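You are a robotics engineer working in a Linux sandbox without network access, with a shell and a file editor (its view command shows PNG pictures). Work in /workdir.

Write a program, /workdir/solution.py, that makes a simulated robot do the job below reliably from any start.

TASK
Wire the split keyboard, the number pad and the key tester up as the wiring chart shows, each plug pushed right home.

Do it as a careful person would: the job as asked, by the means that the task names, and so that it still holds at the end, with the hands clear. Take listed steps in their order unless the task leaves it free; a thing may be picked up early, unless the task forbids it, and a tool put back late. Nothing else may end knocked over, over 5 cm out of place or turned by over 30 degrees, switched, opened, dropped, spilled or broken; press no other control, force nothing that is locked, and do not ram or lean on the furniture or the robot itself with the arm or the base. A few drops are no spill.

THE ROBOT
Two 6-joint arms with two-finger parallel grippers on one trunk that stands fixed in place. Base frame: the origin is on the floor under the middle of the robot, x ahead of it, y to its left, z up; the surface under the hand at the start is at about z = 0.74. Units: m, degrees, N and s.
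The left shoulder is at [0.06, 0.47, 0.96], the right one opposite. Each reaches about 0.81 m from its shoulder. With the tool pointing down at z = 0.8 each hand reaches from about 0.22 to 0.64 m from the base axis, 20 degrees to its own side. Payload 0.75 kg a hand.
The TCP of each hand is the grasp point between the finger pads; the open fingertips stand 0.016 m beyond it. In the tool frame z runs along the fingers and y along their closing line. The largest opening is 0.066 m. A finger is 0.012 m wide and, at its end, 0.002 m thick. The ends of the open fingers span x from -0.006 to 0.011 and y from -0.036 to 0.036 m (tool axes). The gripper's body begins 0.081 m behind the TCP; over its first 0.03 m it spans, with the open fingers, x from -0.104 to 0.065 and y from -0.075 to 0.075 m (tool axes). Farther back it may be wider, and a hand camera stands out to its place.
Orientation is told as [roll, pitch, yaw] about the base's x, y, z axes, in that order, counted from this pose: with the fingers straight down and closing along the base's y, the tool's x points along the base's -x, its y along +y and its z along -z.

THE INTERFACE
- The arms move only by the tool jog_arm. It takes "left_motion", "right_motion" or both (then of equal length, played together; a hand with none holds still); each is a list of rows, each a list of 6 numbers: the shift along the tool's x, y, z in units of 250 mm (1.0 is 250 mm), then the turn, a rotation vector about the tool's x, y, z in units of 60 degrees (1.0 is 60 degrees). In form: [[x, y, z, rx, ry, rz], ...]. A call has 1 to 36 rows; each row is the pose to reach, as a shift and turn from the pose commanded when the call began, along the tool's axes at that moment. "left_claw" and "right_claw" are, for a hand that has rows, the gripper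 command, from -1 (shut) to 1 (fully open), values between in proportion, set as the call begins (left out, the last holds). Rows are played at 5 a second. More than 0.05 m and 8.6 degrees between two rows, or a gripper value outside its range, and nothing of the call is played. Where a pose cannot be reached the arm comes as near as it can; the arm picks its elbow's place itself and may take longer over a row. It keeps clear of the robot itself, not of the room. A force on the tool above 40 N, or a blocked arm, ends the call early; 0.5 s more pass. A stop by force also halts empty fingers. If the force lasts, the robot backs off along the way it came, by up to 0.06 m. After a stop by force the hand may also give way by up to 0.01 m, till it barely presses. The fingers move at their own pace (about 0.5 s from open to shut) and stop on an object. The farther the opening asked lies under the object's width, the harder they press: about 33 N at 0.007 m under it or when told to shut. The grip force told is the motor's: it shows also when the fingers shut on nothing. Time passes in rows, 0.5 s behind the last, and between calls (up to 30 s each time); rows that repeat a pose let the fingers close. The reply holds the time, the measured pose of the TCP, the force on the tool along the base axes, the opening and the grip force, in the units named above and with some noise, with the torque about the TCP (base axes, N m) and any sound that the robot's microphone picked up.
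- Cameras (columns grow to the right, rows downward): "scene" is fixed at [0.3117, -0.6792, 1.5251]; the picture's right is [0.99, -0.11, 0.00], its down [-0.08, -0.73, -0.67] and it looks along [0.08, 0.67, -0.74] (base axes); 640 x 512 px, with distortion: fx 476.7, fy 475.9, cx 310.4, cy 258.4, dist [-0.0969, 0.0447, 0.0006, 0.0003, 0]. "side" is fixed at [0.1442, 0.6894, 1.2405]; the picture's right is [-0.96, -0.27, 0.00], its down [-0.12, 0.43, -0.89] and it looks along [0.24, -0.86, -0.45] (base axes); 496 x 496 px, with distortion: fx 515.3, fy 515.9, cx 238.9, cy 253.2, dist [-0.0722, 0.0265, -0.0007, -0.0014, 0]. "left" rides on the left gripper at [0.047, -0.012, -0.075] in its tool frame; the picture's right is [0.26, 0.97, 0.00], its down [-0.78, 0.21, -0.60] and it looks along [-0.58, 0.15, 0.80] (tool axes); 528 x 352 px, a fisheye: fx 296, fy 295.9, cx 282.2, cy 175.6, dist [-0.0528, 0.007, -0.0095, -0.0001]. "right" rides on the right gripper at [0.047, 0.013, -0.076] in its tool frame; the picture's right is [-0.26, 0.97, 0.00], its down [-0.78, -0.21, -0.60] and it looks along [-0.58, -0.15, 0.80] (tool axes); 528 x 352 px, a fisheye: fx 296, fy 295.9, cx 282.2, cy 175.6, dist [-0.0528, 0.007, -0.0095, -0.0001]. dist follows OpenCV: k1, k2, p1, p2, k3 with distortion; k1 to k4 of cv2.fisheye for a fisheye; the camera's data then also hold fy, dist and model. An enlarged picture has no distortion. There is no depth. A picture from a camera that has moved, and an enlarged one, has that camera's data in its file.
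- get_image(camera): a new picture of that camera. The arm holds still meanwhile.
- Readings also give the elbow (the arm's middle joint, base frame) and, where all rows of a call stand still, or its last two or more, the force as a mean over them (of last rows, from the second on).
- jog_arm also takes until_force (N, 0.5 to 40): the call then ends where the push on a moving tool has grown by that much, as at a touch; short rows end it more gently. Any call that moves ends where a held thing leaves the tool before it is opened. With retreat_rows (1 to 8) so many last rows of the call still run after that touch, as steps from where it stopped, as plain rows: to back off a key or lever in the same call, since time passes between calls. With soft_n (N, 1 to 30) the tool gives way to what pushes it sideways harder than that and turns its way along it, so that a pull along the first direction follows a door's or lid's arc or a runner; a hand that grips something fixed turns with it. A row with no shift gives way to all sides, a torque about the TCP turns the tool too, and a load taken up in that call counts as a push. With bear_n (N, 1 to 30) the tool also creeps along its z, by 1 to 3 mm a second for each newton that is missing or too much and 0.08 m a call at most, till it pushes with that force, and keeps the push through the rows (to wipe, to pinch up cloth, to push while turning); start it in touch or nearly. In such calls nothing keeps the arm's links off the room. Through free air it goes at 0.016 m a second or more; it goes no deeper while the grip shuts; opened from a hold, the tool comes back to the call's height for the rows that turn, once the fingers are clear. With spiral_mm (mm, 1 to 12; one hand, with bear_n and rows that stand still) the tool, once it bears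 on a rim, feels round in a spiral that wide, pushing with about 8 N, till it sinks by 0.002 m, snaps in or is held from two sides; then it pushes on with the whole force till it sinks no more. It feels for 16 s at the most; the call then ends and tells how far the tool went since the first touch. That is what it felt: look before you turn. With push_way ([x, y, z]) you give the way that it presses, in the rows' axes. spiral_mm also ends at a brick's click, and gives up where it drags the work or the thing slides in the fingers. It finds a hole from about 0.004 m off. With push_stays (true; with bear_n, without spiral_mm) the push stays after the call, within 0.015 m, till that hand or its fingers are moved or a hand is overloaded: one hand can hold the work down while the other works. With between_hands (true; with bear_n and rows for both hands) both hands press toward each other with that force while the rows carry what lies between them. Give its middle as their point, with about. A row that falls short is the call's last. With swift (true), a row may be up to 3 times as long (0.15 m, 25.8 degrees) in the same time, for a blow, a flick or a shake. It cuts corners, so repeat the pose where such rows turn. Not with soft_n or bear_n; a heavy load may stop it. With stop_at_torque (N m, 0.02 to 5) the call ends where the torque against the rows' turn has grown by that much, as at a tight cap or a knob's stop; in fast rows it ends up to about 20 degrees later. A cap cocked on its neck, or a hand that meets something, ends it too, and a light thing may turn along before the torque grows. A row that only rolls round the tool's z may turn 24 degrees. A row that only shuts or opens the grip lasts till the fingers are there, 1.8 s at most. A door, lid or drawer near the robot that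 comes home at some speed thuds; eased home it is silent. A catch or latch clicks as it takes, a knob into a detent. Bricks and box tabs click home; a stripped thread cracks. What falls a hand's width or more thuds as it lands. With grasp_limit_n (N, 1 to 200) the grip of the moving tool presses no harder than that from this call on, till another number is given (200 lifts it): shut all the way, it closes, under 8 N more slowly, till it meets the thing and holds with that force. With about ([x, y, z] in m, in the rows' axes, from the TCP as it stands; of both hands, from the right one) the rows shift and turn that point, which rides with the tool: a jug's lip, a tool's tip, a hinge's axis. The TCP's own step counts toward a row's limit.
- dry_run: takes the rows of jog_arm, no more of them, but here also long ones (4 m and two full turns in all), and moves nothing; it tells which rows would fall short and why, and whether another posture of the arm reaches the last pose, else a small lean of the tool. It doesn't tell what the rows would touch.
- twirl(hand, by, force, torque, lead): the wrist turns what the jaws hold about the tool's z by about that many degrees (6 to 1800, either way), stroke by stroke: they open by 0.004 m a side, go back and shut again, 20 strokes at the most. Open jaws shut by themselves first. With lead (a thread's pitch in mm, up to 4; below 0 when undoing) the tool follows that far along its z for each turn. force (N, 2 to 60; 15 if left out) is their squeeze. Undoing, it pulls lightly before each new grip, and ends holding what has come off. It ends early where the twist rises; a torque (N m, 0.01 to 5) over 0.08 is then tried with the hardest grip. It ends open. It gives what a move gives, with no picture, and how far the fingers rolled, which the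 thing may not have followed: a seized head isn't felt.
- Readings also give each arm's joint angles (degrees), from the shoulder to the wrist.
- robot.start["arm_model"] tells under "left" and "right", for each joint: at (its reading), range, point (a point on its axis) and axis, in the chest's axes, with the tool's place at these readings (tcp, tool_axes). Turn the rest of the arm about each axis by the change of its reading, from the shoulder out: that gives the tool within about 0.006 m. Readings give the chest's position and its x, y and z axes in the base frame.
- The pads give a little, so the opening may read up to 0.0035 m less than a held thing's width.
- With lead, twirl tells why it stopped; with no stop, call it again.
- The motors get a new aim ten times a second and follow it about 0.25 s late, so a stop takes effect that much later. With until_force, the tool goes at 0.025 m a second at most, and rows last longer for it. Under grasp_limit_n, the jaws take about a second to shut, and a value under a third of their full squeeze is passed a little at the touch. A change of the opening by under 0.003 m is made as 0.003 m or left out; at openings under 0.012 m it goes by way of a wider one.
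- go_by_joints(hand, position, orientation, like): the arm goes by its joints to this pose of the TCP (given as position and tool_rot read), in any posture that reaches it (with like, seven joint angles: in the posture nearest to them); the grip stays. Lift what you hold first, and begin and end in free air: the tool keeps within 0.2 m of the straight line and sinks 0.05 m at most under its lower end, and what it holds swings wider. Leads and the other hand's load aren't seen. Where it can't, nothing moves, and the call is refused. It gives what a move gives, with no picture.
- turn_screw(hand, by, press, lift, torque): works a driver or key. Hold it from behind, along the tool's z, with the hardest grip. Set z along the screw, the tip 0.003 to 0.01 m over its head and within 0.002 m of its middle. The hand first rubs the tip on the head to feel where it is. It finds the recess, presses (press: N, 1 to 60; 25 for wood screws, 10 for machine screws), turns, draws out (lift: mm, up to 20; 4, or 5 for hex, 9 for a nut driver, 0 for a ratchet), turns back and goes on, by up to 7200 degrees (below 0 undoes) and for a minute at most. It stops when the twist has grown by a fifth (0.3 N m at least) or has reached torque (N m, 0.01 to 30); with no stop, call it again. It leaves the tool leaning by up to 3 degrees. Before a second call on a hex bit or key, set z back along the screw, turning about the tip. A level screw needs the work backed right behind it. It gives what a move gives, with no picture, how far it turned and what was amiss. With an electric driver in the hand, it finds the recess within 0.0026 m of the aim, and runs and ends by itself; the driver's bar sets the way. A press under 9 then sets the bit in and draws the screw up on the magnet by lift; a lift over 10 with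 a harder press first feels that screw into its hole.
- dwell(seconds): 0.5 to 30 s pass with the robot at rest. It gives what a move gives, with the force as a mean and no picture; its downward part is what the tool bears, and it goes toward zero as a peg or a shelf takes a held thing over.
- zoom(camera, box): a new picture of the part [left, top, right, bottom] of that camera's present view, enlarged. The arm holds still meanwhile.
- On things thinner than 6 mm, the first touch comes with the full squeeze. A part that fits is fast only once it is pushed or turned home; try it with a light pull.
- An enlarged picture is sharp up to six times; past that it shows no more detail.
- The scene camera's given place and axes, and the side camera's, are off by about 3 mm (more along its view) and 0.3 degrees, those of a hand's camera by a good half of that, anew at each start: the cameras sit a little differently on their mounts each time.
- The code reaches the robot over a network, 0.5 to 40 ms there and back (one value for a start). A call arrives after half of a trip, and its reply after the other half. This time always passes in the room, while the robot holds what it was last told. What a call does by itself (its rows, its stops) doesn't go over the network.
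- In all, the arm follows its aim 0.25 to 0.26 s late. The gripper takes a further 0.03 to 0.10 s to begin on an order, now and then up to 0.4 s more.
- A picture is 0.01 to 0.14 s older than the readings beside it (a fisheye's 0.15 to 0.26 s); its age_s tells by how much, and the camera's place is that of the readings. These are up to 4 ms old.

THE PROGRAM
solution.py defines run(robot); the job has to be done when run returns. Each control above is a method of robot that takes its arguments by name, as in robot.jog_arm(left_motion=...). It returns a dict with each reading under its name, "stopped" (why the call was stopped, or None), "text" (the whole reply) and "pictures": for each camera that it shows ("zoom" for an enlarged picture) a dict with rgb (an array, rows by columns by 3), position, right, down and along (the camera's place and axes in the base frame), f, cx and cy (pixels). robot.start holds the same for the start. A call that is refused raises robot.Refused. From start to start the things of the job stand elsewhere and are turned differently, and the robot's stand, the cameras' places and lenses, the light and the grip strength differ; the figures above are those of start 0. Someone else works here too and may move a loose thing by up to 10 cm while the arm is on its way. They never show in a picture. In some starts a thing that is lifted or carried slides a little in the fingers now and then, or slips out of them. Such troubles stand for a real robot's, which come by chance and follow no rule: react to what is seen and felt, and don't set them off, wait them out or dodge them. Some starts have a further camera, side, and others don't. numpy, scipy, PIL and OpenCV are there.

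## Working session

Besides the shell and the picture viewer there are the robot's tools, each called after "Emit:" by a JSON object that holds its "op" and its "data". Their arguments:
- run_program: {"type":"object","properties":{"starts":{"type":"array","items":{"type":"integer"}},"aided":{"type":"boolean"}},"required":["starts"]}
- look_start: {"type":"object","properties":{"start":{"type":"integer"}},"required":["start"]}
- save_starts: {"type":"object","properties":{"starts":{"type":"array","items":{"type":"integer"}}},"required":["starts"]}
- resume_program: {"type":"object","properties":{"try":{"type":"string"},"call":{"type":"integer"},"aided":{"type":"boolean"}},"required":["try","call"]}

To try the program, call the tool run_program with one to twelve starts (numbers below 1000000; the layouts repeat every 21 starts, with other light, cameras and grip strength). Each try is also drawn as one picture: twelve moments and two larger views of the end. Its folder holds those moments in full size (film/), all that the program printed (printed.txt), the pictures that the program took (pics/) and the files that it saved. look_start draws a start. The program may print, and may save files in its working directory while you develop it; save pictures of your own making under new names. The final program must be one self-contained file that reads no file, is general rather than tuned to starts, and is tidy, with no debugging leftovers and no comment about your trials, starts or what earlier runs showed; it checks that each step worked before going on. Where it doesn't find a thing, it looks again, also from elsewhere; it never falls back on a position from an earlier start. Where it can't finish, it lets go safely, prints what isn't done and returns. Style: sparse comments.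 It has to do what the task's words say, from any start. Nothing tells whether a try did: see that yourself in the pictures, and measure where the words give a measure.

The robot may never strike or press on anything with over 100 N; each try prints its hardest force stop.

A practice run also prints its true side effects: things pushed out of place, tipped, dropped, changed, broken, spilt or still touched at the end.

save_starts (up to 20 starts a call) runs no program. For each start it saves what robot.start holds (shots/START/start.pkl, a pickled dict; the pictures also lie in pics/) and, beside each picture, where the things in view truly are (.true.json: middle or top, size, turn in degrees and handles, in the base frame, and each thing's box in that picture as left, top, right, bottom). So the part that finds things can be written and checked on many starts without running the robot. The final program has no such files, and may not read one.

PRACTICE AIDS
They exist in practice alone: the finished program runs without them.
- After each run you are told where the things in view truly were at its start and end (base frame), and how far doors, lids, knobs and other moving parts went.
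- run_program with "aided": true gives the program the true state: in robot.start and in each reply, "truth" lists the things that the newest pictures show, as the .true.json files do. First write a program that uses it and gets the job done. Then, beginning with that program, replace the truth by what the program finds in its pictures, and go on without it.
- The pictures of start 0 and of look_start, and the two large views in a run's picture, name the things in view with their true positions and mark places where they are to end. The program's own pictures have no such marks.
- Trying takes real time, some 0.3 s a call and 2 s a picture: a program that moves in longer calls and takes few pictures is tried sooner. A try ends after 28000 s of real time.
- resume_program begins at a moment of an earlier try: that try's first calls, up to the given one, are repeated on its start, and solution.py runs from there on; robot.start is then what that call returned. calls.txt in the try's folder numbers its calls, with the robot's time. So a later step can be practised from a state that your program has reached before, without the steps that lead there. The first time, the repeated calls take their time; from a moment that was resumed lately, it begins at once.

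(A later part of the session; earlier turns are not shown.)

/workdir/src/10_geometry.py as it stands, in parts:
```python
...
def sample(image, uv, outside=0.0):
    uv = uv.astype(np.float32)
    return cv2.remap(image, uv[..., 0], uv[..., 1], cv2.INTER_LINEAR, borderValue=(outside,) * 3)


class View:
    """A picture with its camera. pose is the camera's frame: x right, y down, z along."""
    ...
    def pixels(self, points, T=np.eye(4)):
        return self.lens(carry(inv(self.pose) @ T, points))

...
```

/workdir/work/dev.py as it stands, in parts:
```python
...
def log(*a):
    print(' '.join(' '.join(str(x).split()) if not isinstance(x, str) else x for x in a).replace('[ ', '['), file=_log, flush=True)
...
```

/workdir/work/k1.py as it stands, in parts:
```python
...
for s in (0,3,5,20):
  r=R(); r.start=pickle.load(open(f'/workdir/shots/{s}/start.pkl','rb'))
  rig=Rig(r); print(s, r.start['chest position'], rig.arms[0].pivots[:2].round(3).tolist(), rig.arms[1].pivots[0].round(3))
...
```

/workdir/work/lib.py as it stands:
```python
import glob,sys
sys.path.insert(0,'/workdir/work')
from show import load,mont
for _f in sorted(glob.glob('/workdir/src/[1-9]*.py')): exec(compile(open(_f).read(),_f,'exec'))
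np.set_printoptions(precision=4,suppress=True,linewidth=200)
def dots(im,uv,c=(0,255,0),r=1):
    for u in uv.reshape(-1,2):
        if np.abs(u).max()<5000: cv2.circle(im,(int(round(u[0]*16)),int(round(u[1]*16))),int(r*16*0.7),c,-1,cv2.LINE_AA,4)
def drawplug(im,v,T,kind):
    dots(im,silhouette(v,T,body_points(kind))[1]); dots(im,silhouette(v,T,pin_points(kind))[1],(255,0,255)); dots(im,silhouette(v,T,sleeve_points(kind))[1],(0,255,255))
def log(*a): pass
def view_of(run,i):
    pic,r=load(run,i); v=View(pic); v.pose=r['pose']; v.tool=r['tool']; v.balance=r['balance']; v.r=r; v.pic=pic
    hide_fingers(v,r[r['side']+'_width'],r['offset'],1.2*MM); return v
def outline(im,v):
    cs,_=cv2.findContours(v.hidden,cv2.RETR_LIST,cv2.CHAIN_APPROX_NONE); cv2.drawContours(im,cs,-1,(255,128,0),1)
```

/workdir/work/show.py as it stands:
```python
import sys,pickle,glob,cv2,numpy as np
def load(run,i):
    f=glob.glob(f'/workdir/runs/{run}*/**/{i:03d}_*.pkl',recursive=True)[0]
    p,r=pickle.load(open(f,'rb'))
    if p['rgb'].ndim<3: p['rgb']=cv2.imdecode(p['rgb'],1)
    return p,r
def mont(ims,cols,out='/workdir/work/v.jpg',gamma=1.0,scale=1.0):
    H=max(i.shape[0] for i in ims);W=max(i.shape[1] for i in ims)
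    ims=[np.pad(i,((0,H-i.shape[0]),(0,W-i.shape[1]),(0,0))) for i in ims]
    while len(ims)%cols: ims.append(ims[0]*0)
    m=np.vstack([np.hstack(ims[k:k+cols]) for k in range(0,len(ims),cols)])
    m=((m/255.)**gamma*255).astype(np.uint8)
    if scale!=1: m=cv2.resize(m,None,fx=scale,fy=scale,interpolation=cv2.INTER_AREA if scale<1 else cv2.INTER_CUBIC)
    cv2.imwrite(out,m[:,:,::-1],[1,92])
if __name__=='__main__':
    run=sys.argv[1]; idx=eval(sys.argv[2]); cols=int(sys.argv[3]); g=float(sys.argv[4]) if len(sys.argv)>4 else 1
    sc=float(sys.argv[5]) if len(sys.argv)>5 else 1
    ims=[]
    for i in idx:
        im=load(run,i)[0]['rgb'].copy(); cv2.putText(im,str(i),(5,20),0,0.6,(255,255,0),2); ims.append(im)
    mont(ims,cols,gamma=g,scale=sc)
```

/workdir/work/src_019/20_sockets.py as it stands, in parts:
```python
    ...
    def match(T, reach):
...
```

```bash
cd /workdir && ls runs/021_start22 | grep -v pkl | grep -v state_ ; python3 work/show.py 021_start22 "[22,23,70,71,73,74,75,76,85,86,88,89]" 4 0.8 0.8
```

```text
calls.txt
film
film.png
first.st
log.txt
pics
printed.txt
solution.py
```

View /workdir/work/v.jpg

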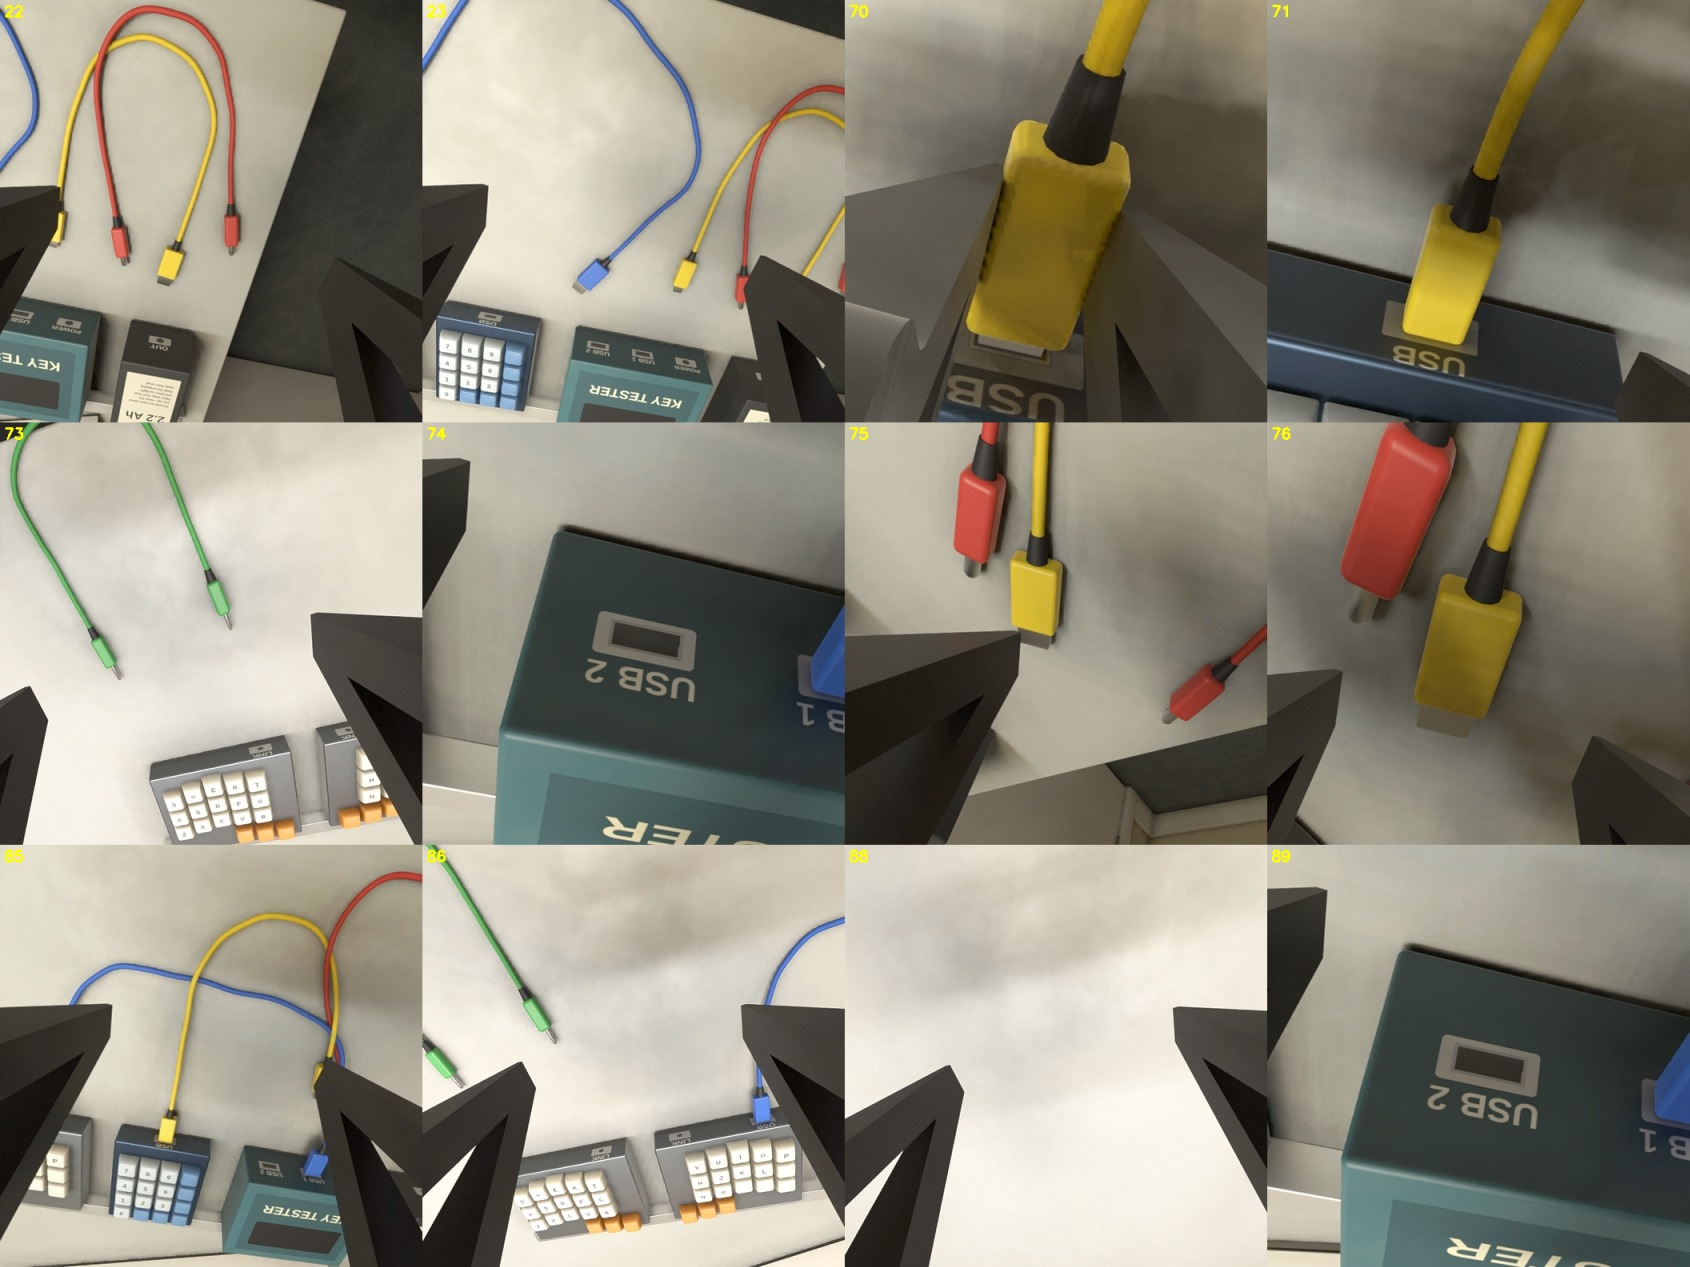

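```bash
cd /workdir && python3 work/show.py 021_start22 "[77,78,79,80,81,82,83,84,90,91,95,96]" 4 0.8 0.8; grep -n -A60 "JOB key tester USB 2" runs/021_start22/log.txt | head -90 | cut -c1-200
```

```text
328:JOB key tester USB 2 [428.4 338.6 739.5] [0.7 0.9 51.5] 2.35 left -16 0.0 0
329-pic 74 call 295 t 356
330-    cand usb_a [497.6 180.4 766.2] [-0.1 0.3 0.9] 0.88 1.00 0.93 1.00
331-  sockets usb_a [497.7 180.5 766.3] 0.9 [-1.1 1.4 0. ] -6.1
332-pic 75 call 298 t 360
333-  plug yellow usb_a [438.3 331.3 742.1] [0.7 -0.1 51.1] 1.80 0.72
334-pic 76 call 300 t 362
335-  plug yellow usb_a [437.8 330.1 743.4] [1.1 0.3 50.9] 1.80 0.95
336-  strands 916 6.0 0 [1.1 0.3 50.9]
337-  down [0.6 -0.1 3.3] [-1.8 0.3 1.9]
338-  grip 14.9 33.2
339-pic 77 call 310 t 374
340-  hand [-2.6 -1.7 18.3] [-1.3 16.8 -1.5] 0.98
341-SETBACK the yellow plug sits badly in the fingers
342-  lay [422.5 191.2 744.5] 0.0
343-ROUND 4 call 313
344-pic 78 call 316 t 384
345-  plug red barrel [365.8 344.5 737.8] [-8. -0.8 39.8] 1.71 0.88
346-pic 79 call 318 t 387
347-  plug red barrel [419.3 240. 742.9] [0.3 1.3 34.4] 1.37 0.66
348-  plug yellow usb_a [417.4 216.4 744.5] [0.3 7.6 15.4] 1.67 0.91
349-  plug yellow usb_a [501.8 90.2 744.5] [0.8 -0.4 4.4] 1.64 0.56
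350-pic 80 call 321 t 392
351-  plug green jack [386.5 -275.1 740.4] [-1.6 2.1 10.1] 1.79 0.67
352-  plug green jack [367.9 -175.1 742.1] [-2.2 1.7 10. ] 1.72 0.98
353-pic 81 call 323 t 395
354-  plug green jack [389.1 -274.1 740.8] [4.5 1.7 11.1] 1.55 0.98
355-pic 82 call 325 t 398
356-  plug yellow usb_a [499.7 90.7 743.9] [-0.5 -1.1 -0.7] 1.80 0.68
357-pic 83 call 327 t 402
358-  plug red barrel [363.8 341.9 744.3] [-1.9 1.6 39.8] 1.69 0.83
359-pic 84 call 329 t 405
360-  plug red barrel [366.6 344.5 740.8] [3.9 0.9 40.4] 1.79 1.00
361-  plug red barrel [419.4 237.5 742. ] [0. 1.5 32.6] 1.60 0.47
362-  plug yellow usb_a [419. 210.4 743.1] [-1.1 -0.8 9.6] 1.47 0.72
363-pic 85 call 331 t 408
364-  plug yellow usb_a [504.1 85.9 742.9] [0.3 -1.3 -0.5] 1.80 0.62
365-pic 86 call 334 t 414
366-  plug green jack [368.8 -177.4 740.7] [-3. 0.1 10.6] 1.80 0.83
367-pic 87 call 336 t 416
368-  plug green jack [371.4 -173.3 739.6] [6.5 -0.6 10.6] 1.72 0.89
369-  plug green jack [389.4 -275.5 741.3] [-3.5 1.2 9.8] 1.70 0.98
370-pic 88 call 338 t 419
371:JOB key tester USB 2 [417.4 216.4 744.5] [0.3 7.6 15.4] 2.57 left -20 0.0 0
372-pic 89 call 341 t 424
373-    cand usb_a [497.9 179.9 766.6] [-0.1 -0.3 0.9] 0.87 1.00 0.94 1.00
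374-  sockets usb_a [497.8 179.9 766.4] 0.9 [-1. 1.6 0. ] -6.1
375-pic 90 call 344 t 427
376-  plug yellow usb_a [426.7 206.1 738.8] [-3.1 5.9 10.4] 1.61 0.66
377-pic 91 call 346 t 429
378-  plug yellow usb_a [422.8 208. 742.7] [-0.1 7.7 14.1] 1.76 0.88
379-  strands 1798 12.0 353 [-0.1 7.7 14.1]
380-SETBACK the yellow plug lies under a cable
381-ROUND 5 call 346
382-pic 92 call 349 t 433
383-  plug red barrel [363.4 345.8 739.7] [0.1 1.5 40.4] 1.78 0.59
384-pic 93 call 351 t 436
385-  plug red barrel [419.1 240.4 740.5] [-4.7 1.5 34.3] 1.42 0.68
386-  plug yellow usb_a [418. 217.2 740.1] [1.4 6.6 15.1] 1.63 0.92
387-pic 94 call 354 t 441
388-  plug green jack [386.7 -275.8 738.9] [-3.8 1.7 9.9] 1.79 0.90
389-  plug green jack [367.9 -175.3 741.2] [-4.2 1.3 9.6] 1.72 0.98
390:JOB key tester USB 2 [418. 217.2 740.1] [1.4 6.6 15.1] 2.51 left -12 0.0 0
391-DRAG yellow
392-pic 95 call 357 t 447
393-  plug yellow usb_a [423.2 211. 736.3] [-1.1 5.9 13.6] 1.65 0.92
394-  pinch 8.1 [344.6 189.6 758. ] [0. 0. 23.6]
395-pic 96 call 359 t 449
396-  plug yellow usb_a [423.1 212. 738.1] [0.7 6.5 14.1] 1.78 0.92
397-  pinch 8.5 [378.1 200.6 758. ] [0. 0. 14.1]
398-  down [0.2 -0.3 1.4] [-0.8 1. 0.7]
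399-  grip 3.4 33.5
400-   [366 jog_arm t=460.8] heard: pop
401-  lay [422.5 179.1 744.5] 0.0
402-ROUND 6 call 369
403-pic 97 call 372 t 469
404-    cand usb_a [497.3 221.7 766.3] [0.2 0.6 0.8] 0.82 1.00 0.87 1.00
405-  sockets usb_a [497.7 221.6 766.5] 0.8 [-1.2 1. 0. ] -6.1
406-pic 98 call 375 t 473
407-  check number pad USB 0.97 1.00 0.84 [0.7 0.3 -0.7] [0.1 0.3 0. ] 0.00
408-pic 99 call 379 t 481
409-  check main half USB 0.93 1.00 0.86 [0.7 -0.4 -0.7] [0.1 -0.3 0. ] 0.00
410-ROUND 7 call 379
411-pic 100 call 383 t 488
412-  plug red barrel [349. 316.3 738.5] [-9.8 -0.7 35.7] 1.75 0.87
413-pic 101 call 385 t 490
414-  plug blue usb_a [490.5 198.9 738.3] [1.5 7.2 3. ] 1.65 0.90
415-  plug red barrel [348.7 319.1 740.3] [5.2 1.3 37.5] 1.75 1.00
416-  plug red barrel [419.8 204.4 741.9] [-3.4 0. 32. ] 1.32 0.60
417-  plug yellow usb_a [504.2 89.6 744.6] [0.7 -0.6 4.4] 1.70 0.56
```

View /workdir/work/v.jpg

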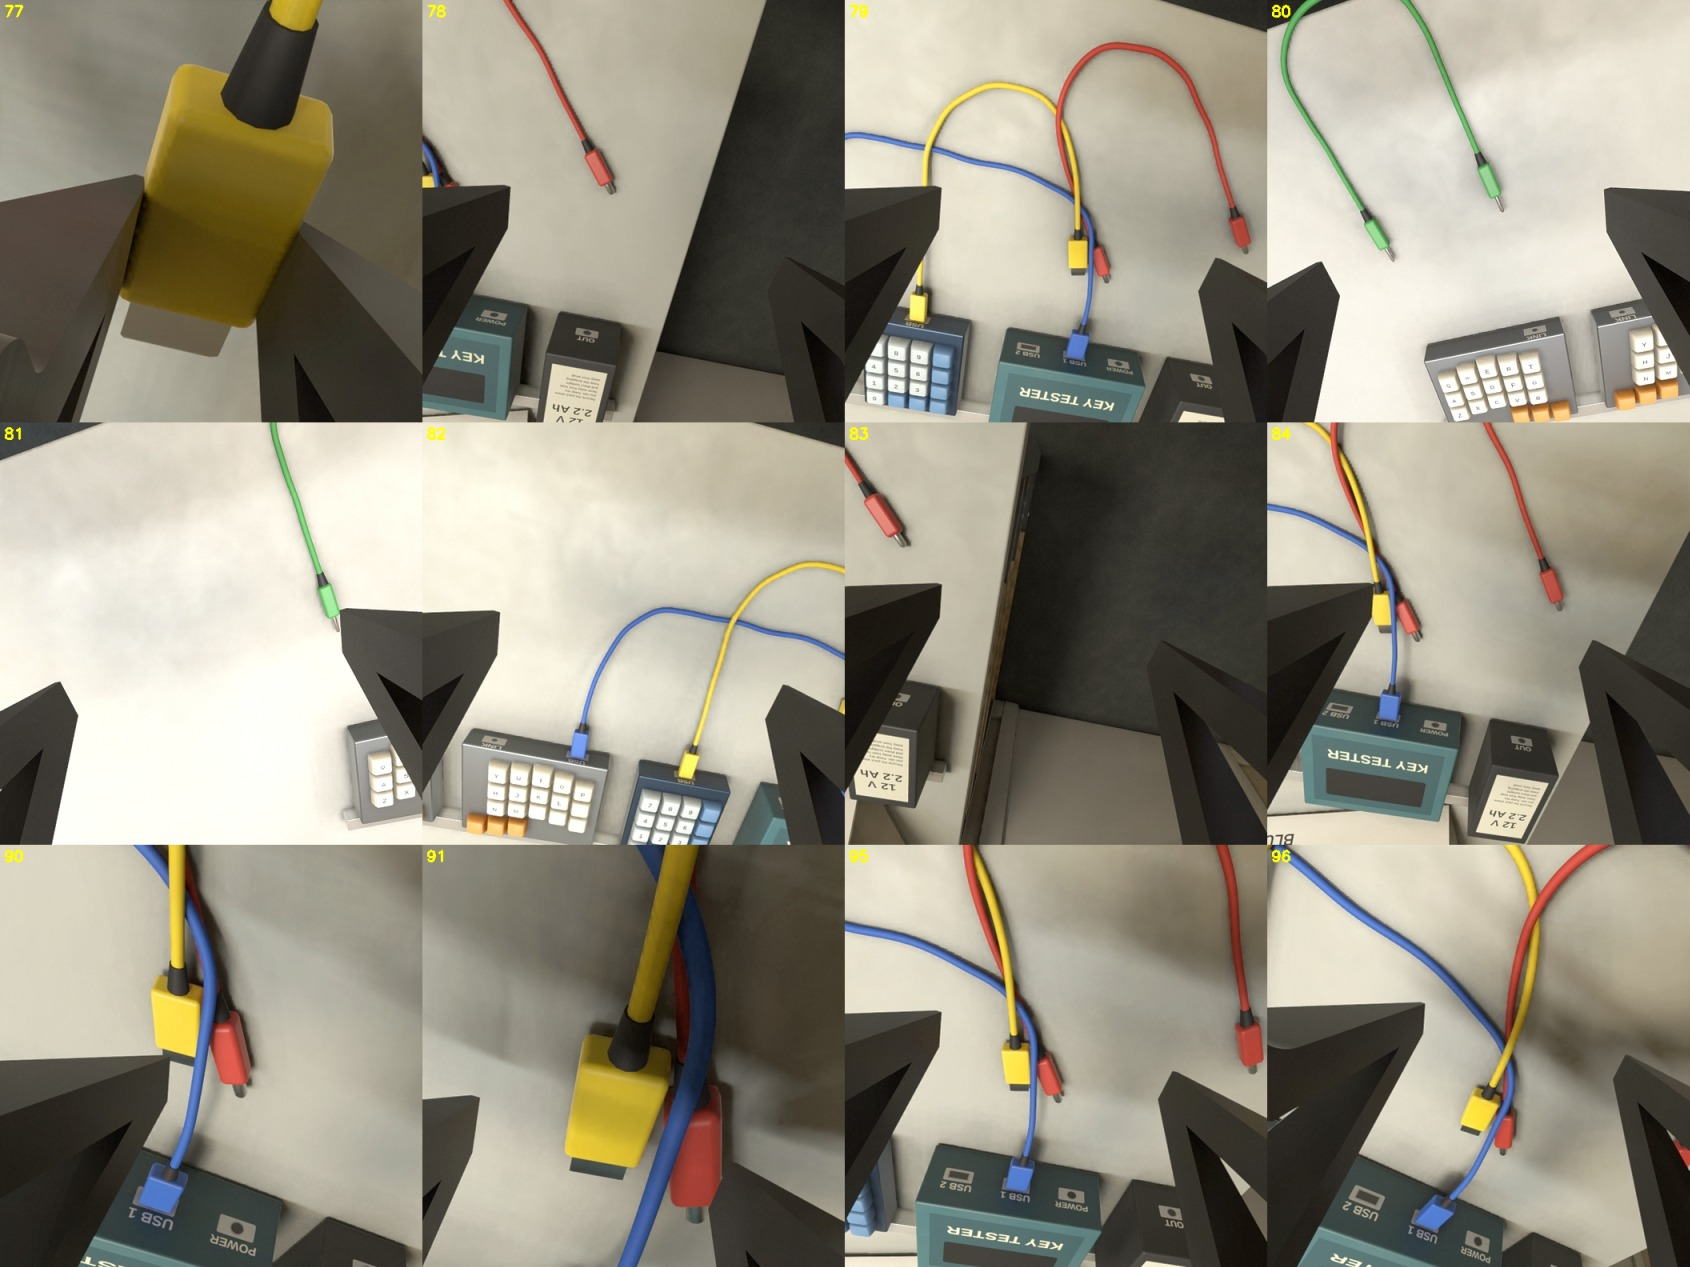

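```bash
cd /workdir && python3 work/show.py 021_start22 "[101,122,167,177,222,223,228,233,269,521]" 5 0.8 0.7; sed -n '/pic 221 /,/pic 235 /p' runs/021_start22/log.txt | cut -c1-150
```

```text
pic 221 call 738 t 956
  check key tester POWER 0.94 1.00 0.92 [1.3 0.2 -1.5] [-0.1 -0. 0. ] 0.00
ROUND 14 call 738
pic 222 call 741 t 960
  plug blue usb_a [491.9 312.1 743.3] [-0. 0. 70.9] 1.36 0.39
  plug yellow usb_a [465.1 235.7 745.8] [0.1 0.7 -178.5] 1.47 0.32
pic 223 call 743 t 962
  plug blue usb_a [485.9 315.3 744.3] [-0. -0.2 88.1] 1.56 0.33
  plug blue usb_a [489.6 319.4 745.9] [1. -1.5 72.7] 1.03 0.58
pic 224 call 745 t 966
  plug blue usb_a [506. -14.3 742.5] [-1.9 -0.5 -1.1] 1.80 0.57
  plug yellow usb_a [502.6 90.2 743.9] [-0.4 -1.1 -1.3] 1.73 0.61
pic 225 call 748 t 972
pic 226 call 750 t 975
pic 227 call 752 t 977
  plug yellow usb_a [391.6 423.4 744.8] [-0.2 0.7 -66.7] 1.30 0.23
pic 228 call 754 t 980
  plug blue usb_a [483.5 310.7 742.9] [-0.1 -0.6 112.8] 1.55 0.39
  plug yellow usb_a [468.8 241.8 742.9] [-0.5 -3.3 150.3] 1.43 0.56
pic 229 call 756 t 982
  plug yellow usb_a [504. 85.3 744.1] [0.3 -1.5 -1.1] 1.80 0.58
pic 230 call 759 t 988
  plug blue usb_a [498.7 -16. 743.2] [-0.3 -0.2 -2.7] 1.80 0.61
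pic 231 call 761 t 991
pic 232 call 763 t 993
JOB key tester USB 2 [468.8 241.8 742.9] [-0.5 -3.3 150.3] 1.97 left 0 inf 0
DRAG yellow
pic 233 call 766 t 998
  plug yellow usb_a [470.1 231.2 738.9] [-1.6 1. 170.7] 1.49 0.24
SETBACK the yellow cord cannot be taken
ROUND 15 call 766
pic 234 call 768 t 1001
  plug blue usb_a [486. 316. 745.6] [-0.1 -0.2 88.6] 1.58 0.31
  plug yellow usb_a [483.6 235.3 743.9] [-0.3 -0. -29. ] 1.34 0.51
pic 235 call 770 t 1004
```

View /workdir/work/v.jpg

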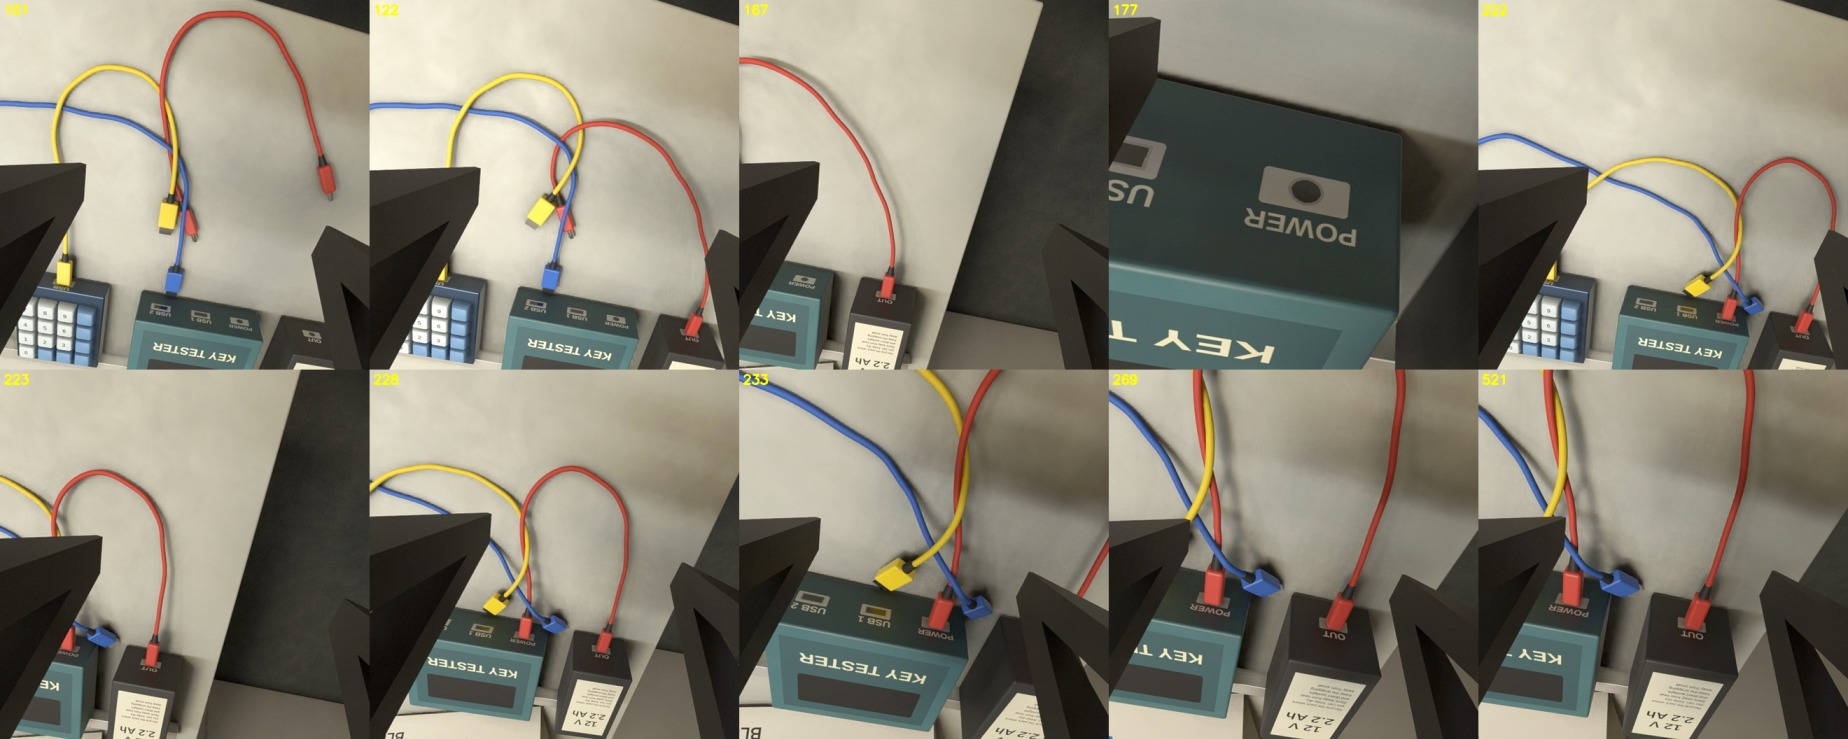

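```bash
cd /workdir && ls shots/0 shots/0/pics; cat > work/t_lay.py <<'E'
from lib import *
import pickle,json
ims=[]
for s in range(21):
    d=pickle.load(open(f'/workdir/shots/{s}/start.pkl','rb'))
    v=View(d['pictures']['scene'])
    x,y=np.meshgrid(np.arange(0.66,0.12,-0.0016),np.arange(0.48,-0.40,-0.0016),indexing='ij')
    im=sample(v.rgb,v.pixels(np.stack([x,y,np.full_like(x,0.745)],-1))).astype(np.uint8).copy()
    cv2.putText(im,str(s),(5,25),0,0.9,(255,0,255),2)
    ims.append(im)
mont(ims,4,scale=0.9)
E
cd work && python3 t_lay.py
```

```text
shots/0:
pics
start.pkl

shots/0/pics:
000_left.json
000_left.png
000_left.true.json
000_right.json
000_right.png
000_right.true.json
000_scene.json
000_scene.png
000_scene.true.json
000_side.json
000_side.png
000_side.true.json
```

View /workdir/work/v.jpg

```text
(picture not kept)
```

```bash
cd /workdir && cat > work/t_enter2.py <<'E'
import re,glob,sys
pat=sys.argv[1]; kinds=sys.argv[2].split(',')
for f in sorted(sum([glob.glob(f'/workdir/runs/{p}_start*/log.txt') for p in pat.split(',')],[])):
    job=None;out=''
    for l in open(f):
        if l.startswith('JOB'):
            if out and job and any(k in job for k in kinds): print(f.split('/')[3][4:],job,out)
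            m=re.match(r'JOB (.*?) \[.*\] [\d.]+ (\w)\w+ (-?\d+)',l); job=' '.join([m[1][:4]+m[1][-4:],m[2],m[3]]) if m else None; out=''
        m=re.match(r'  glide (\S+) \[(.*)\]',l)
        if m:
            v=[float(x) for x in m[2].split()]; out=re.sub(r' g\S+$','',out)+' g%.1f,%.1f,%.1f'%tuple(v)
        m=re.match(r'  enter (\S+) \[(.*?)\] \[(.*?)\]',l)
        if m:
            v=[float(x) for x in m[3].split()]; out+=' |%.1f,%.1f,%.1f'%tuple(v)
        if l.startswith('  missed'): out+=' MISSED'
    if out and job and any(k in job for k in kinds): print(f.split('/')[3][4:],job,out)
E
python3 work/t_enter2.py 020,021 "numb USB,main USB" | cut -c1-260
```

```text
start10 numb USB r -20  g-4.9,0.4,-0.8 |-0.1,1.4,-0.3 |0.9,0.8,-0.4 |1.0,0.7,-0.3
start10 main USB r -16  g-5.3,0.5,-0.5 |-0.7,1.2,-0.3 |0.8,0.5,-0.5 |1.2,0.4,-0.5
start14 numb USB l -16  g-4.1,0.4,-0.3 |-1.9,-0.9,0.7 |-1.1,-0.2,0.8 |0.4,0.4,0.4 |0.8,0.5,0.3 |1.5,0.3,0.4
start14 main USB r -36  g-4.7,-0.4,0.6 |-1.6,1.1,0.5 |-1.0,2.2,0.5 |0.1,-0.0,0.2 |-0.0,-0.5,0.2 |1.8,0.2,-0.2
start17 numb USB r -20  g-3.6,0.6,0.4 |-0.7,1.4,-0.3 |0.8,-1.3,-0.5 |1.8,0.4,-0.5
start17 main USB r -16  g-1.5,-0.1,1.9 |-0.8,-0.1,-0.5 |0.3,0.1,-0.5 |0.7,-0.0,-0.2 |1.3,-0.2,-0.4
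start18 numb USB r -20  g-1.4,0.2,-0.1 |-1.8,1.2,0.1 |-0.2,-0.1,0.1 |1.3,-0.5,-0.2
start18 main USB r -16  g-3.9,-0.2,-0.2 |-1.4,1.2,0.1 |-0.0,-0.0,-0.2 |0.9,-0.4,-0.2 |1.3,-0.4,-0.1
start19 numb USB l -32  g-3.7,-0.0,-0.1 |-2.8,-2.1,1.0 |-2.4,-0.8,1.1 |-2.1,-1.2,1.0 |-2.0,-1.0,1.0 |-0.1,-0.1,0.9 |3.8,-0.1,1.1
start19 main USB r -16  g-2.2,0.4,-0.6 |-0.8,0.4,-0.5 |0.7,-0.6,-0.6 |1.1,-0.5,-0.7
start2 numb USB l -16  g-4.0,-0.1,-0.0 |-0.3,-1.5,-0.3 |-0.7,-1.0,0.7 |-0.8,-1.0,0.8 |-0.6,-1.0,0.9 |-0.7,-1.0,1.1 |-0.6,-0.9,1.0 |0.0,-0.2,0.7 |1.6,0.3,0.3
start2 main USB r -16  g-3.2,-0.3,-0.1 |-1.3,0.3,0.3 |-0.1,-0.5,0.1 |0.3,-0.3,0.1 |2.3,-0.2,-0.2
start21 numb USB l -32  g-2.3,-1.8,-1.2 |-1.1,-2.5,0.2 |-0.4,-2.7,0.1 |-0.4,-2.7,0.0 |-0.4,-2.7,0.1 |-1.3,-2.5,0.1 |-1.1,-2.5,0.0 |-1.2,-2.5,0.0 |-1.0,-2.4,-0.0 |0.9,0.4,0.5 |5.9,0.3,0.4
start21 main USB r -16  g-2.8,-0.5,-0.7 |-0.2,0.2,-0.9 |1.1,-1.3,-1.1
start22 main USB r -16  g-4.1,1.5,-1.3 |-1.3,0.9,-0.2 |0.7,-0.9,-0.5 |1.2,-0.4,-0.2
start22 numb USB l -12  g-2.5,0.8,-0.3 |-0.7,1.0,-2.8 |-0.7,0.2,-1.9 |-0.8,0.1,-1.6 |-0.5,-0.3,0.8 |0.1,-0.3,0.9 |1.9,0.0,0.6
start23 numb USB l -16  g-4.1,-0.2,-0.2 |-0.5,-2.1,-1.0 |-0.4,-2.1,-1.0 |-0.4,-1.8,-0.8 |-0.4,-1.7,-0.8 |0.8,0.4,0.1 |1.8,0.4,0.1
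start23 main USB r -16  g-3.8,-0.0,0.5 |-0.2,1.8,-0.3 |-0.6,1.9,-0.1 |-0.3,2.0,-0.5 |0.7,0.3,0.0 |1.3,-0.9,-0.0
start24 numb USB r -36  g-4.1,-0.4,-0.4 |-1.7,1.2,-2.1 |-0.8,-1.2,0.5 |0.1,-1.4,0.2 |0.5,-1.5,0.3 |0.5,-1.6,0.3 |0.6,-1.6,0.2 |0.6,-1.6,0.2 |0.6,-1.6,0.2 |0.5,-1.6,0.3 |0.6,-1.7,0.3 |0.5,-1.7,0.3 |0.5,-1.7,0.3 |0.5,-1.7,0.3 |-3.0,3.7,1.9 MISSED g-4.8,-0.1,0.3 
start24 main USB r -16  g-5.0,-0.6,0.2 |-0.6,-1.1,-0.1 |0.5,-1.5,-0.4 |0.7,-1.5,-0.5 |0.8,-1.5,-0.6 |0.8,-1.5,-0.6 |0.8,-1.5,-0.5 |0.7,-1.5,-0.5 |0.7,-1.5,-0.5 |0.7,-1.5,-0.4 |0.7,-1.5,-0.5 |0.7,-1.5,-0.5 |0.7,-1.5,-0.5 |0.7,-1.5,-0.5 |0.7,-1.6,-0.6 MISSED g-3
start25 numb USB l -28  g-3.2,0.3,0.4 |-1.0,-1.1,0.5 |-0.6,-1.0,0.5 |-0.5,-0.9,0.5 |0.1,-1.0,0.6 |0.3,0.0,0.5 |1.5,1.3,0.5
start25 main USB r -16  g-2.4,2.0,2.2 |-0.5,1.6,-1.2 |0.2,-0.1,-0.2 |0.6,-0.2,-0.4 |1.9,-0.8,-0.3
start26 numb USB l -40  g-3.7,-0.5,-1.3 |-2.9,-3.2,0.1 |-2.0,1.2,0.9 |-1.6,1.1,0.9 |-1.3,1.4,0.8 |-1.0,1.8,0.7 |-0.6,1.8,0.6 |-0.0,2.0,0.6 |0.1,2.0,0.6 |0.2,2.0,0.6 |0.3,2.1,0.6 |0.4,1.8,0.5 |0.8,1.8,0.3 |3.9,1.5,0.7
start26 main USB r -16  g-4.2,-0.4,0.1 |-1.2,0.1,-0.7 |-0.4,-0.7,-0.3 |0.7,-0.9,-0.3 |1.2,-0.9,-0.2
start27 numb USB l -24  g-4.3,0.7,-0.8 |-1.1,-1.8,0.1 |-0.5,0.6,0.0 |-0.0,0.6,-0.0 |1.6,-0.1,0.1
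start27 main USB r -16  g-2.7,-0.2,-0.3 |-0.4,2.3,-1.3 |-0.3,2.3,-1.4 |1.1,-0.4,-0.3
start28 main USB r -16  g-3.6,0.0,0.0 |-1.0,1.2,0.1 |0.6,-1.3,-0.8 |1.3,-1.5,-0.9
start28 numb USB l -16  g-5.2,-0.4,-0.8 |-0.7,-1.5,0.0 |-0.4,-0.2,0.5 |1.3,-0.3,-0.3
start29 main USB r -24  g-4.1,0.0,-0.6 |-1.7,-0.5,0.4 |-0.8,0.0,0.6 |0.3,0.1,0.4 |1.6,-1.4,-0.1
start29 numb USB l -16  g-4.7,-0.3,-0.3 |-0.6,-1.6,0.0 |0.2,-1.1,-0.0 |1.1,-0.6,-0.1
start30 numb USB l -16  g-2.1,-0.6,0.1 |-0.4,-1.5,-0.0 |0.4,-1.0,-0.1 |1.4,-0.2,-0.3
start30 main USB r -16  g-1.8,1.3,3.5 |-0.5,1.2,-0.3 |0.7,0.7,-0.2 |0.9,0.6,-0.1 |2.8,0.1,-0.4
```

```bash
cd /workdir && awk '/^JOB main half USB/{c++} c==1' runs/021_start24/log.txt | sed -n '1,140p' | grep -v "^pic\|  hand" | cut -c1-170 | head -70; awk '/^JOB main half USB/{c++} c==1' runs/021_start24/log.txt | grep "^pic" | head -36 | awk '{printf $2" "}'
```

```text
JOB main half USB [473.5 -206.1 740.7] [1.8 2.5 -52.1] 2.44 right -16 0.0 0
    cand usb_c [551. -117. 755.] [-0.3 0.8 -0.6] 0.87 1.00 0.94 1.00
  sockets usb_c [551.6 -116.8  755.5] -0.6 [0.2 1.4 -0. ] 2.6
  plug blue usb_c [480.6 -204.9 743.4] [0.2 0.8 -55. ] 1.76 0.91
  plug blue usb_c [481.2 -204.5 744.6] [-0.7 0. -55. ] 1.80 0.95
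  strands 152 0.0 0 [-0.7 0. -55. ]
  down [0.2 -1.2 0.6] [-2.1 -1.4 0.6]
  grip 11.9 32.6
  sock [1.2 0.1 -0.6] 0.87 1.00 [92.9 63.2] TIP [-22.6 -1.7 0.4] [-0.2 -0.1 -0.3]
  sock [-0. -0.1 0.1] 0.82 1.00 [85.9 63.1] TIP [-13.3 -2. -0.8] [-0.7 -0. -0. ]
  sock [-0.4 0.3 0.4] 0.83 1.00 [87.2 62.7] TIP [-6.6 0.1 -1.1] [0.2 0.2 0.1]
  glide -6.5 [-6.6 0.1 -1.1]
  glide -4.5 [-5. -0.6 0.2]
  sock [0.1 2. -0.2] 0.78 0.74 [80.7 30.4] TIP [-0.6 -1.1 -0.1] [0.6 0. -0.5]
  enter 0 [0. 0.] [-0.6 -1.1 -0.1] [-4.4 -2.7 1.6]
  sock [0. 0. 0.5] 0.80 0.76 [84.7 27.1] TIP [0.5 -1.5 -0.4] [-0.1 0.2 0.1]
  enter 3 [0.5 0. ] [0.5 -1.5 -0.4] [-5.8 -2.3 1.8]
  sock [-0.1 0.2 0. ] 0.80 0.78 [83.5 26.3] TIP [0.7 -1.5 -0.5] [-0.3 0.4 -0.1]
  enter 3 [1.3 0. ] [0.7 -1.5 -0.5] [-8.3 -4.9 2.4]
  sock [-0. 0.1 -0.1] 0.80 0.78 [82.9 26.5] TIP [0.8 -1.5 -0.6] [-0.2 0.4 -0.2]
  enter 4 [2. 0.] [0.8 -1.5 -0.6] [-8.6 -4.3 3.4]
  sock [0. 0. -0.] 0.81 0.73 [82.8 26.5] TIP [0.8 -1.5 -0.6] [-0.3 0.4 -0.3]
  enter 4 [2.8 0.3] [0.8 -1.5 -0.6] [-9.7 -5. 0.9]
  sock [0. 0. 0.] 0.80 0.78 [83.6 26.6] TIP [0.8 -1.5 -0.5] [-0.3 0.5 -0.1]
  enter 5 [3.5 0.6] [0.8 -1.5 -0.5] [-10.9 -8.2 0.4]
  sock [0.1 0. 0.1] 0.78 0.76 [84. 26.4] TIP [0.7 -1.5 -0.5] [-0.4 0.4 -0.1]
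  enter 5 [4.3 0.8] [0.7 -1.5 -0.5] [-5.9 -4.6 1.5]
  sock [-0.1 -0.1 -0. ] 0.83 0.78 [83.1 26.3] TIP [0.7 -1.5 -0.5] [-0.4 0.4 -0.4]
  enter 5 [5.1 1.1] [0.7 -1.5 -0.5] [-9.2 -7.1 -1.5]
  sock [-0. 0.1 -0.1] 0.81 0.81 [83.9 26.3] TIP [0.7 -1.5 -0.4] [-0.4 0.5 -0.3]
  enter 6 [5.8 0.5] [0.7 -1.5 -0.4] [-3.7 -3.8 -1. ]
  sock [-0. -0.1 0. ] 0.83 0.78 [84.1 26.6] TIP [0.7 -1.5 -0.5] [-0.4 0.2 -0.2]
  enter 6 [6.6 0.3] [0.7 -1.5 -0.5] [-4.2 -3.6 -1.2]
  sock [-0. 0.2 0.1] 0.81 0.76 [83.9 26.5] TIP [0.7 -1.5 -0.5] [-0.3 0.3 -0.5]
  enter 7 [7.3 0.1] [0.7 -1.5 -0.5] [-12.2 -11.2 3.6]
  sock [0.1 0.1 0. ] 0.79 0.78 [84. 26.6] TIP [0.7 -1.5 -0.5] [-0.3 0.5 -0.1]
  enter 7 [8.1 0.4] [0.7 -1.5 -0.5] [-13.3 -12.7 1.7]
  sock [-0. -0. -0.] 0.83 0.78 [83.9 26.5] TIP [0.7 -1.5 -0.5] [-0.4 0.5 -0.3]
  enter 7 [8.9 0.7] [0.7 -1.5 -0.5] [-7.8 -7.2 0.2]
  sock [-0. 0.1 -0. ] 0.81 0.78 [84.1 26.8] TIP [0.7 -1.6 -0.6] [-0.4 0.3 -0.3]
  enter 8 [9.6 0.3] [0.7 -1.6 -0.6] [-9.2 -9.6 2.9]
  missed
  sock [-0.5 -1.3 -0.5] 0.85 1.00 [88.5 68.4] TIP [-16.3 -0.8 -0.6] [-0.2 0.4 0.6]
  sock [-0.2 0.5 0.3] 0.83 1.00 [86.2 68. ] TIP [-12.9 -0.8 -0.3] [0.1 0.2 0.4]
  sock [0.2 0. 0.3] 0.82 1.00 [85.3 54.4] TIP [-6.3 -0.4 0.2] [0.2 -0.4 -0.2]
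  glide -6.5 [-6.3 -0.4 0.2]
  glide -4.5 [-5.5 0.3 -0.8]
  sock [0. 0.1 -0.3] 0.81 0.89 [86.3 45. ] TIP [-3.9 0. -0.1] [0.3 -0.4 -0.5]
  glide -3.5 [-3.9 0. -0.1]
  sock [0.2 1.6 -0. ] 0.74 0.74 [77.5 32.6] TIP [-1.2 -0.9 -0.1] [0.5 -0.5 -0.8]
  enter 0 [0. 0.] [-1.2 -0.9 -0.1] [-4.8 -2.2 2.2]
  sock [-0. 0.6 -0.2] 0.74 0.72 [79.7 29.5] TIP [-0.6 -1.1 0.1] [-0.1 0.2 -0.2]
  enter 3 [0.5 0. ] [-0.6 -1.1 0.1] [-4.9 -1.7 -0.3]
  sock [-0. 0.3 0. ] 0.78 0.76 [80.6 27.8] TIP [-0.1 -1.2 -0.1] [-0.3 0.3 -0.1]
  enter 3 [1. 0.] [-0.1 -1.2 -0.1] [-7.2 -3.8 1.5]
  sock [-0.1 0. -0.1] 0.79 0.78 [80.3 28. ] TIP [-0. -1.3 -0.1] [-0.5 0.4 -0.3]
  enter 4 [1.6 0. ] [-0. -1.3 -0.1] [-8.3 -4.6 3. ]
  sock [0. -0. 0.] 0.78 0.76 [80.3 28.4] TIP [-0. -1.3 -0.2] [-0.4 0.3 -0.3]
  enter 4 [2.3 0. ] [-0. -1.3 -0.2] [-5.2 -0.7 4.5]
  sock [-0.1 0.1 0. ] 0.78 0.76 [81.3 28.2] TIP [0.1 -1.3 -0.3] [-0.3 0.5 -0. ]
  enter 5 [2.9 0. ] [0.1 -1.3 -0.3] [-8.6 -4.7 3.1]
  sock [-0. -0. -0.] 0.80 0.76 [81.3 27.9] TIP [0. -1.3 -0.2] [-0.4 0.4 -0.1]
  enter 5 [3.6 0. ] [0. -1.3 -0.2] [-8.9 -5.7 -0.9]
  sock [0. 0. 0.] 0.77 0.74 [80. 28.] TIP [0. -1.3 -0.2] [-0.1 0.5 -0.2]
  enter 5 [4.2 0. ] [0. -1.3 -0.2] [-7.6 -5.5 1.7]
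  sock [-0.1 0.1 0. ] 0.78 0.76 [81.2 27.7] TIP [0.1 -1.3 -0.3] [-0.3 0.5 -0.2]
  enter 6 [4.9 0. ] [0.1 -1.3 -0.3] [-12.8 -9.6 3.8]
  sock [-0. -0. 0.] 0.79 0.76 [81.2 28. ] TIP [0.1 -1.3 -0.3] [-0.5 0.5 -0.3]
  enter 6 [5.5 0. ] [0.1 -1.3 -0.3] [-8. -6. 1.4]
  sock [-0. 0. -0.] 0.79 0.74 [80.2 28. ] TIP [0.1 -1.3 -0.2] [-0.3 0.3 -0.2]
143 144 145 146 147 148 149 150 151 152 153 154 155 156 157 158 159 160 161 162 163 164 165 166 167 168 169 170 171 172 173 174 175 176 177 178 
```

```bash
cd /workdir && cat > work/t_gap.py <<'E'
from lib import *
import sys
run=sys.argv[1]; ims=[]
for i in eval(sys.argv[2]):
    v=view_of(run,i); im=np.clip(v.rgb,0,255).astype(np.uint8).copy()
    cv2.putText(im,str(i),(5,20),0,0.6,(255,255,0),2); ims.append(im)
mont(ims,int(sys.argv[3]),gamma=0.7,scale=float(sys.argv[4]))
E
cd work; python3 t_gap.py 021_start24 "[148,149,150,151,152,158]" 3 1.2
```

```text
(no output)
```

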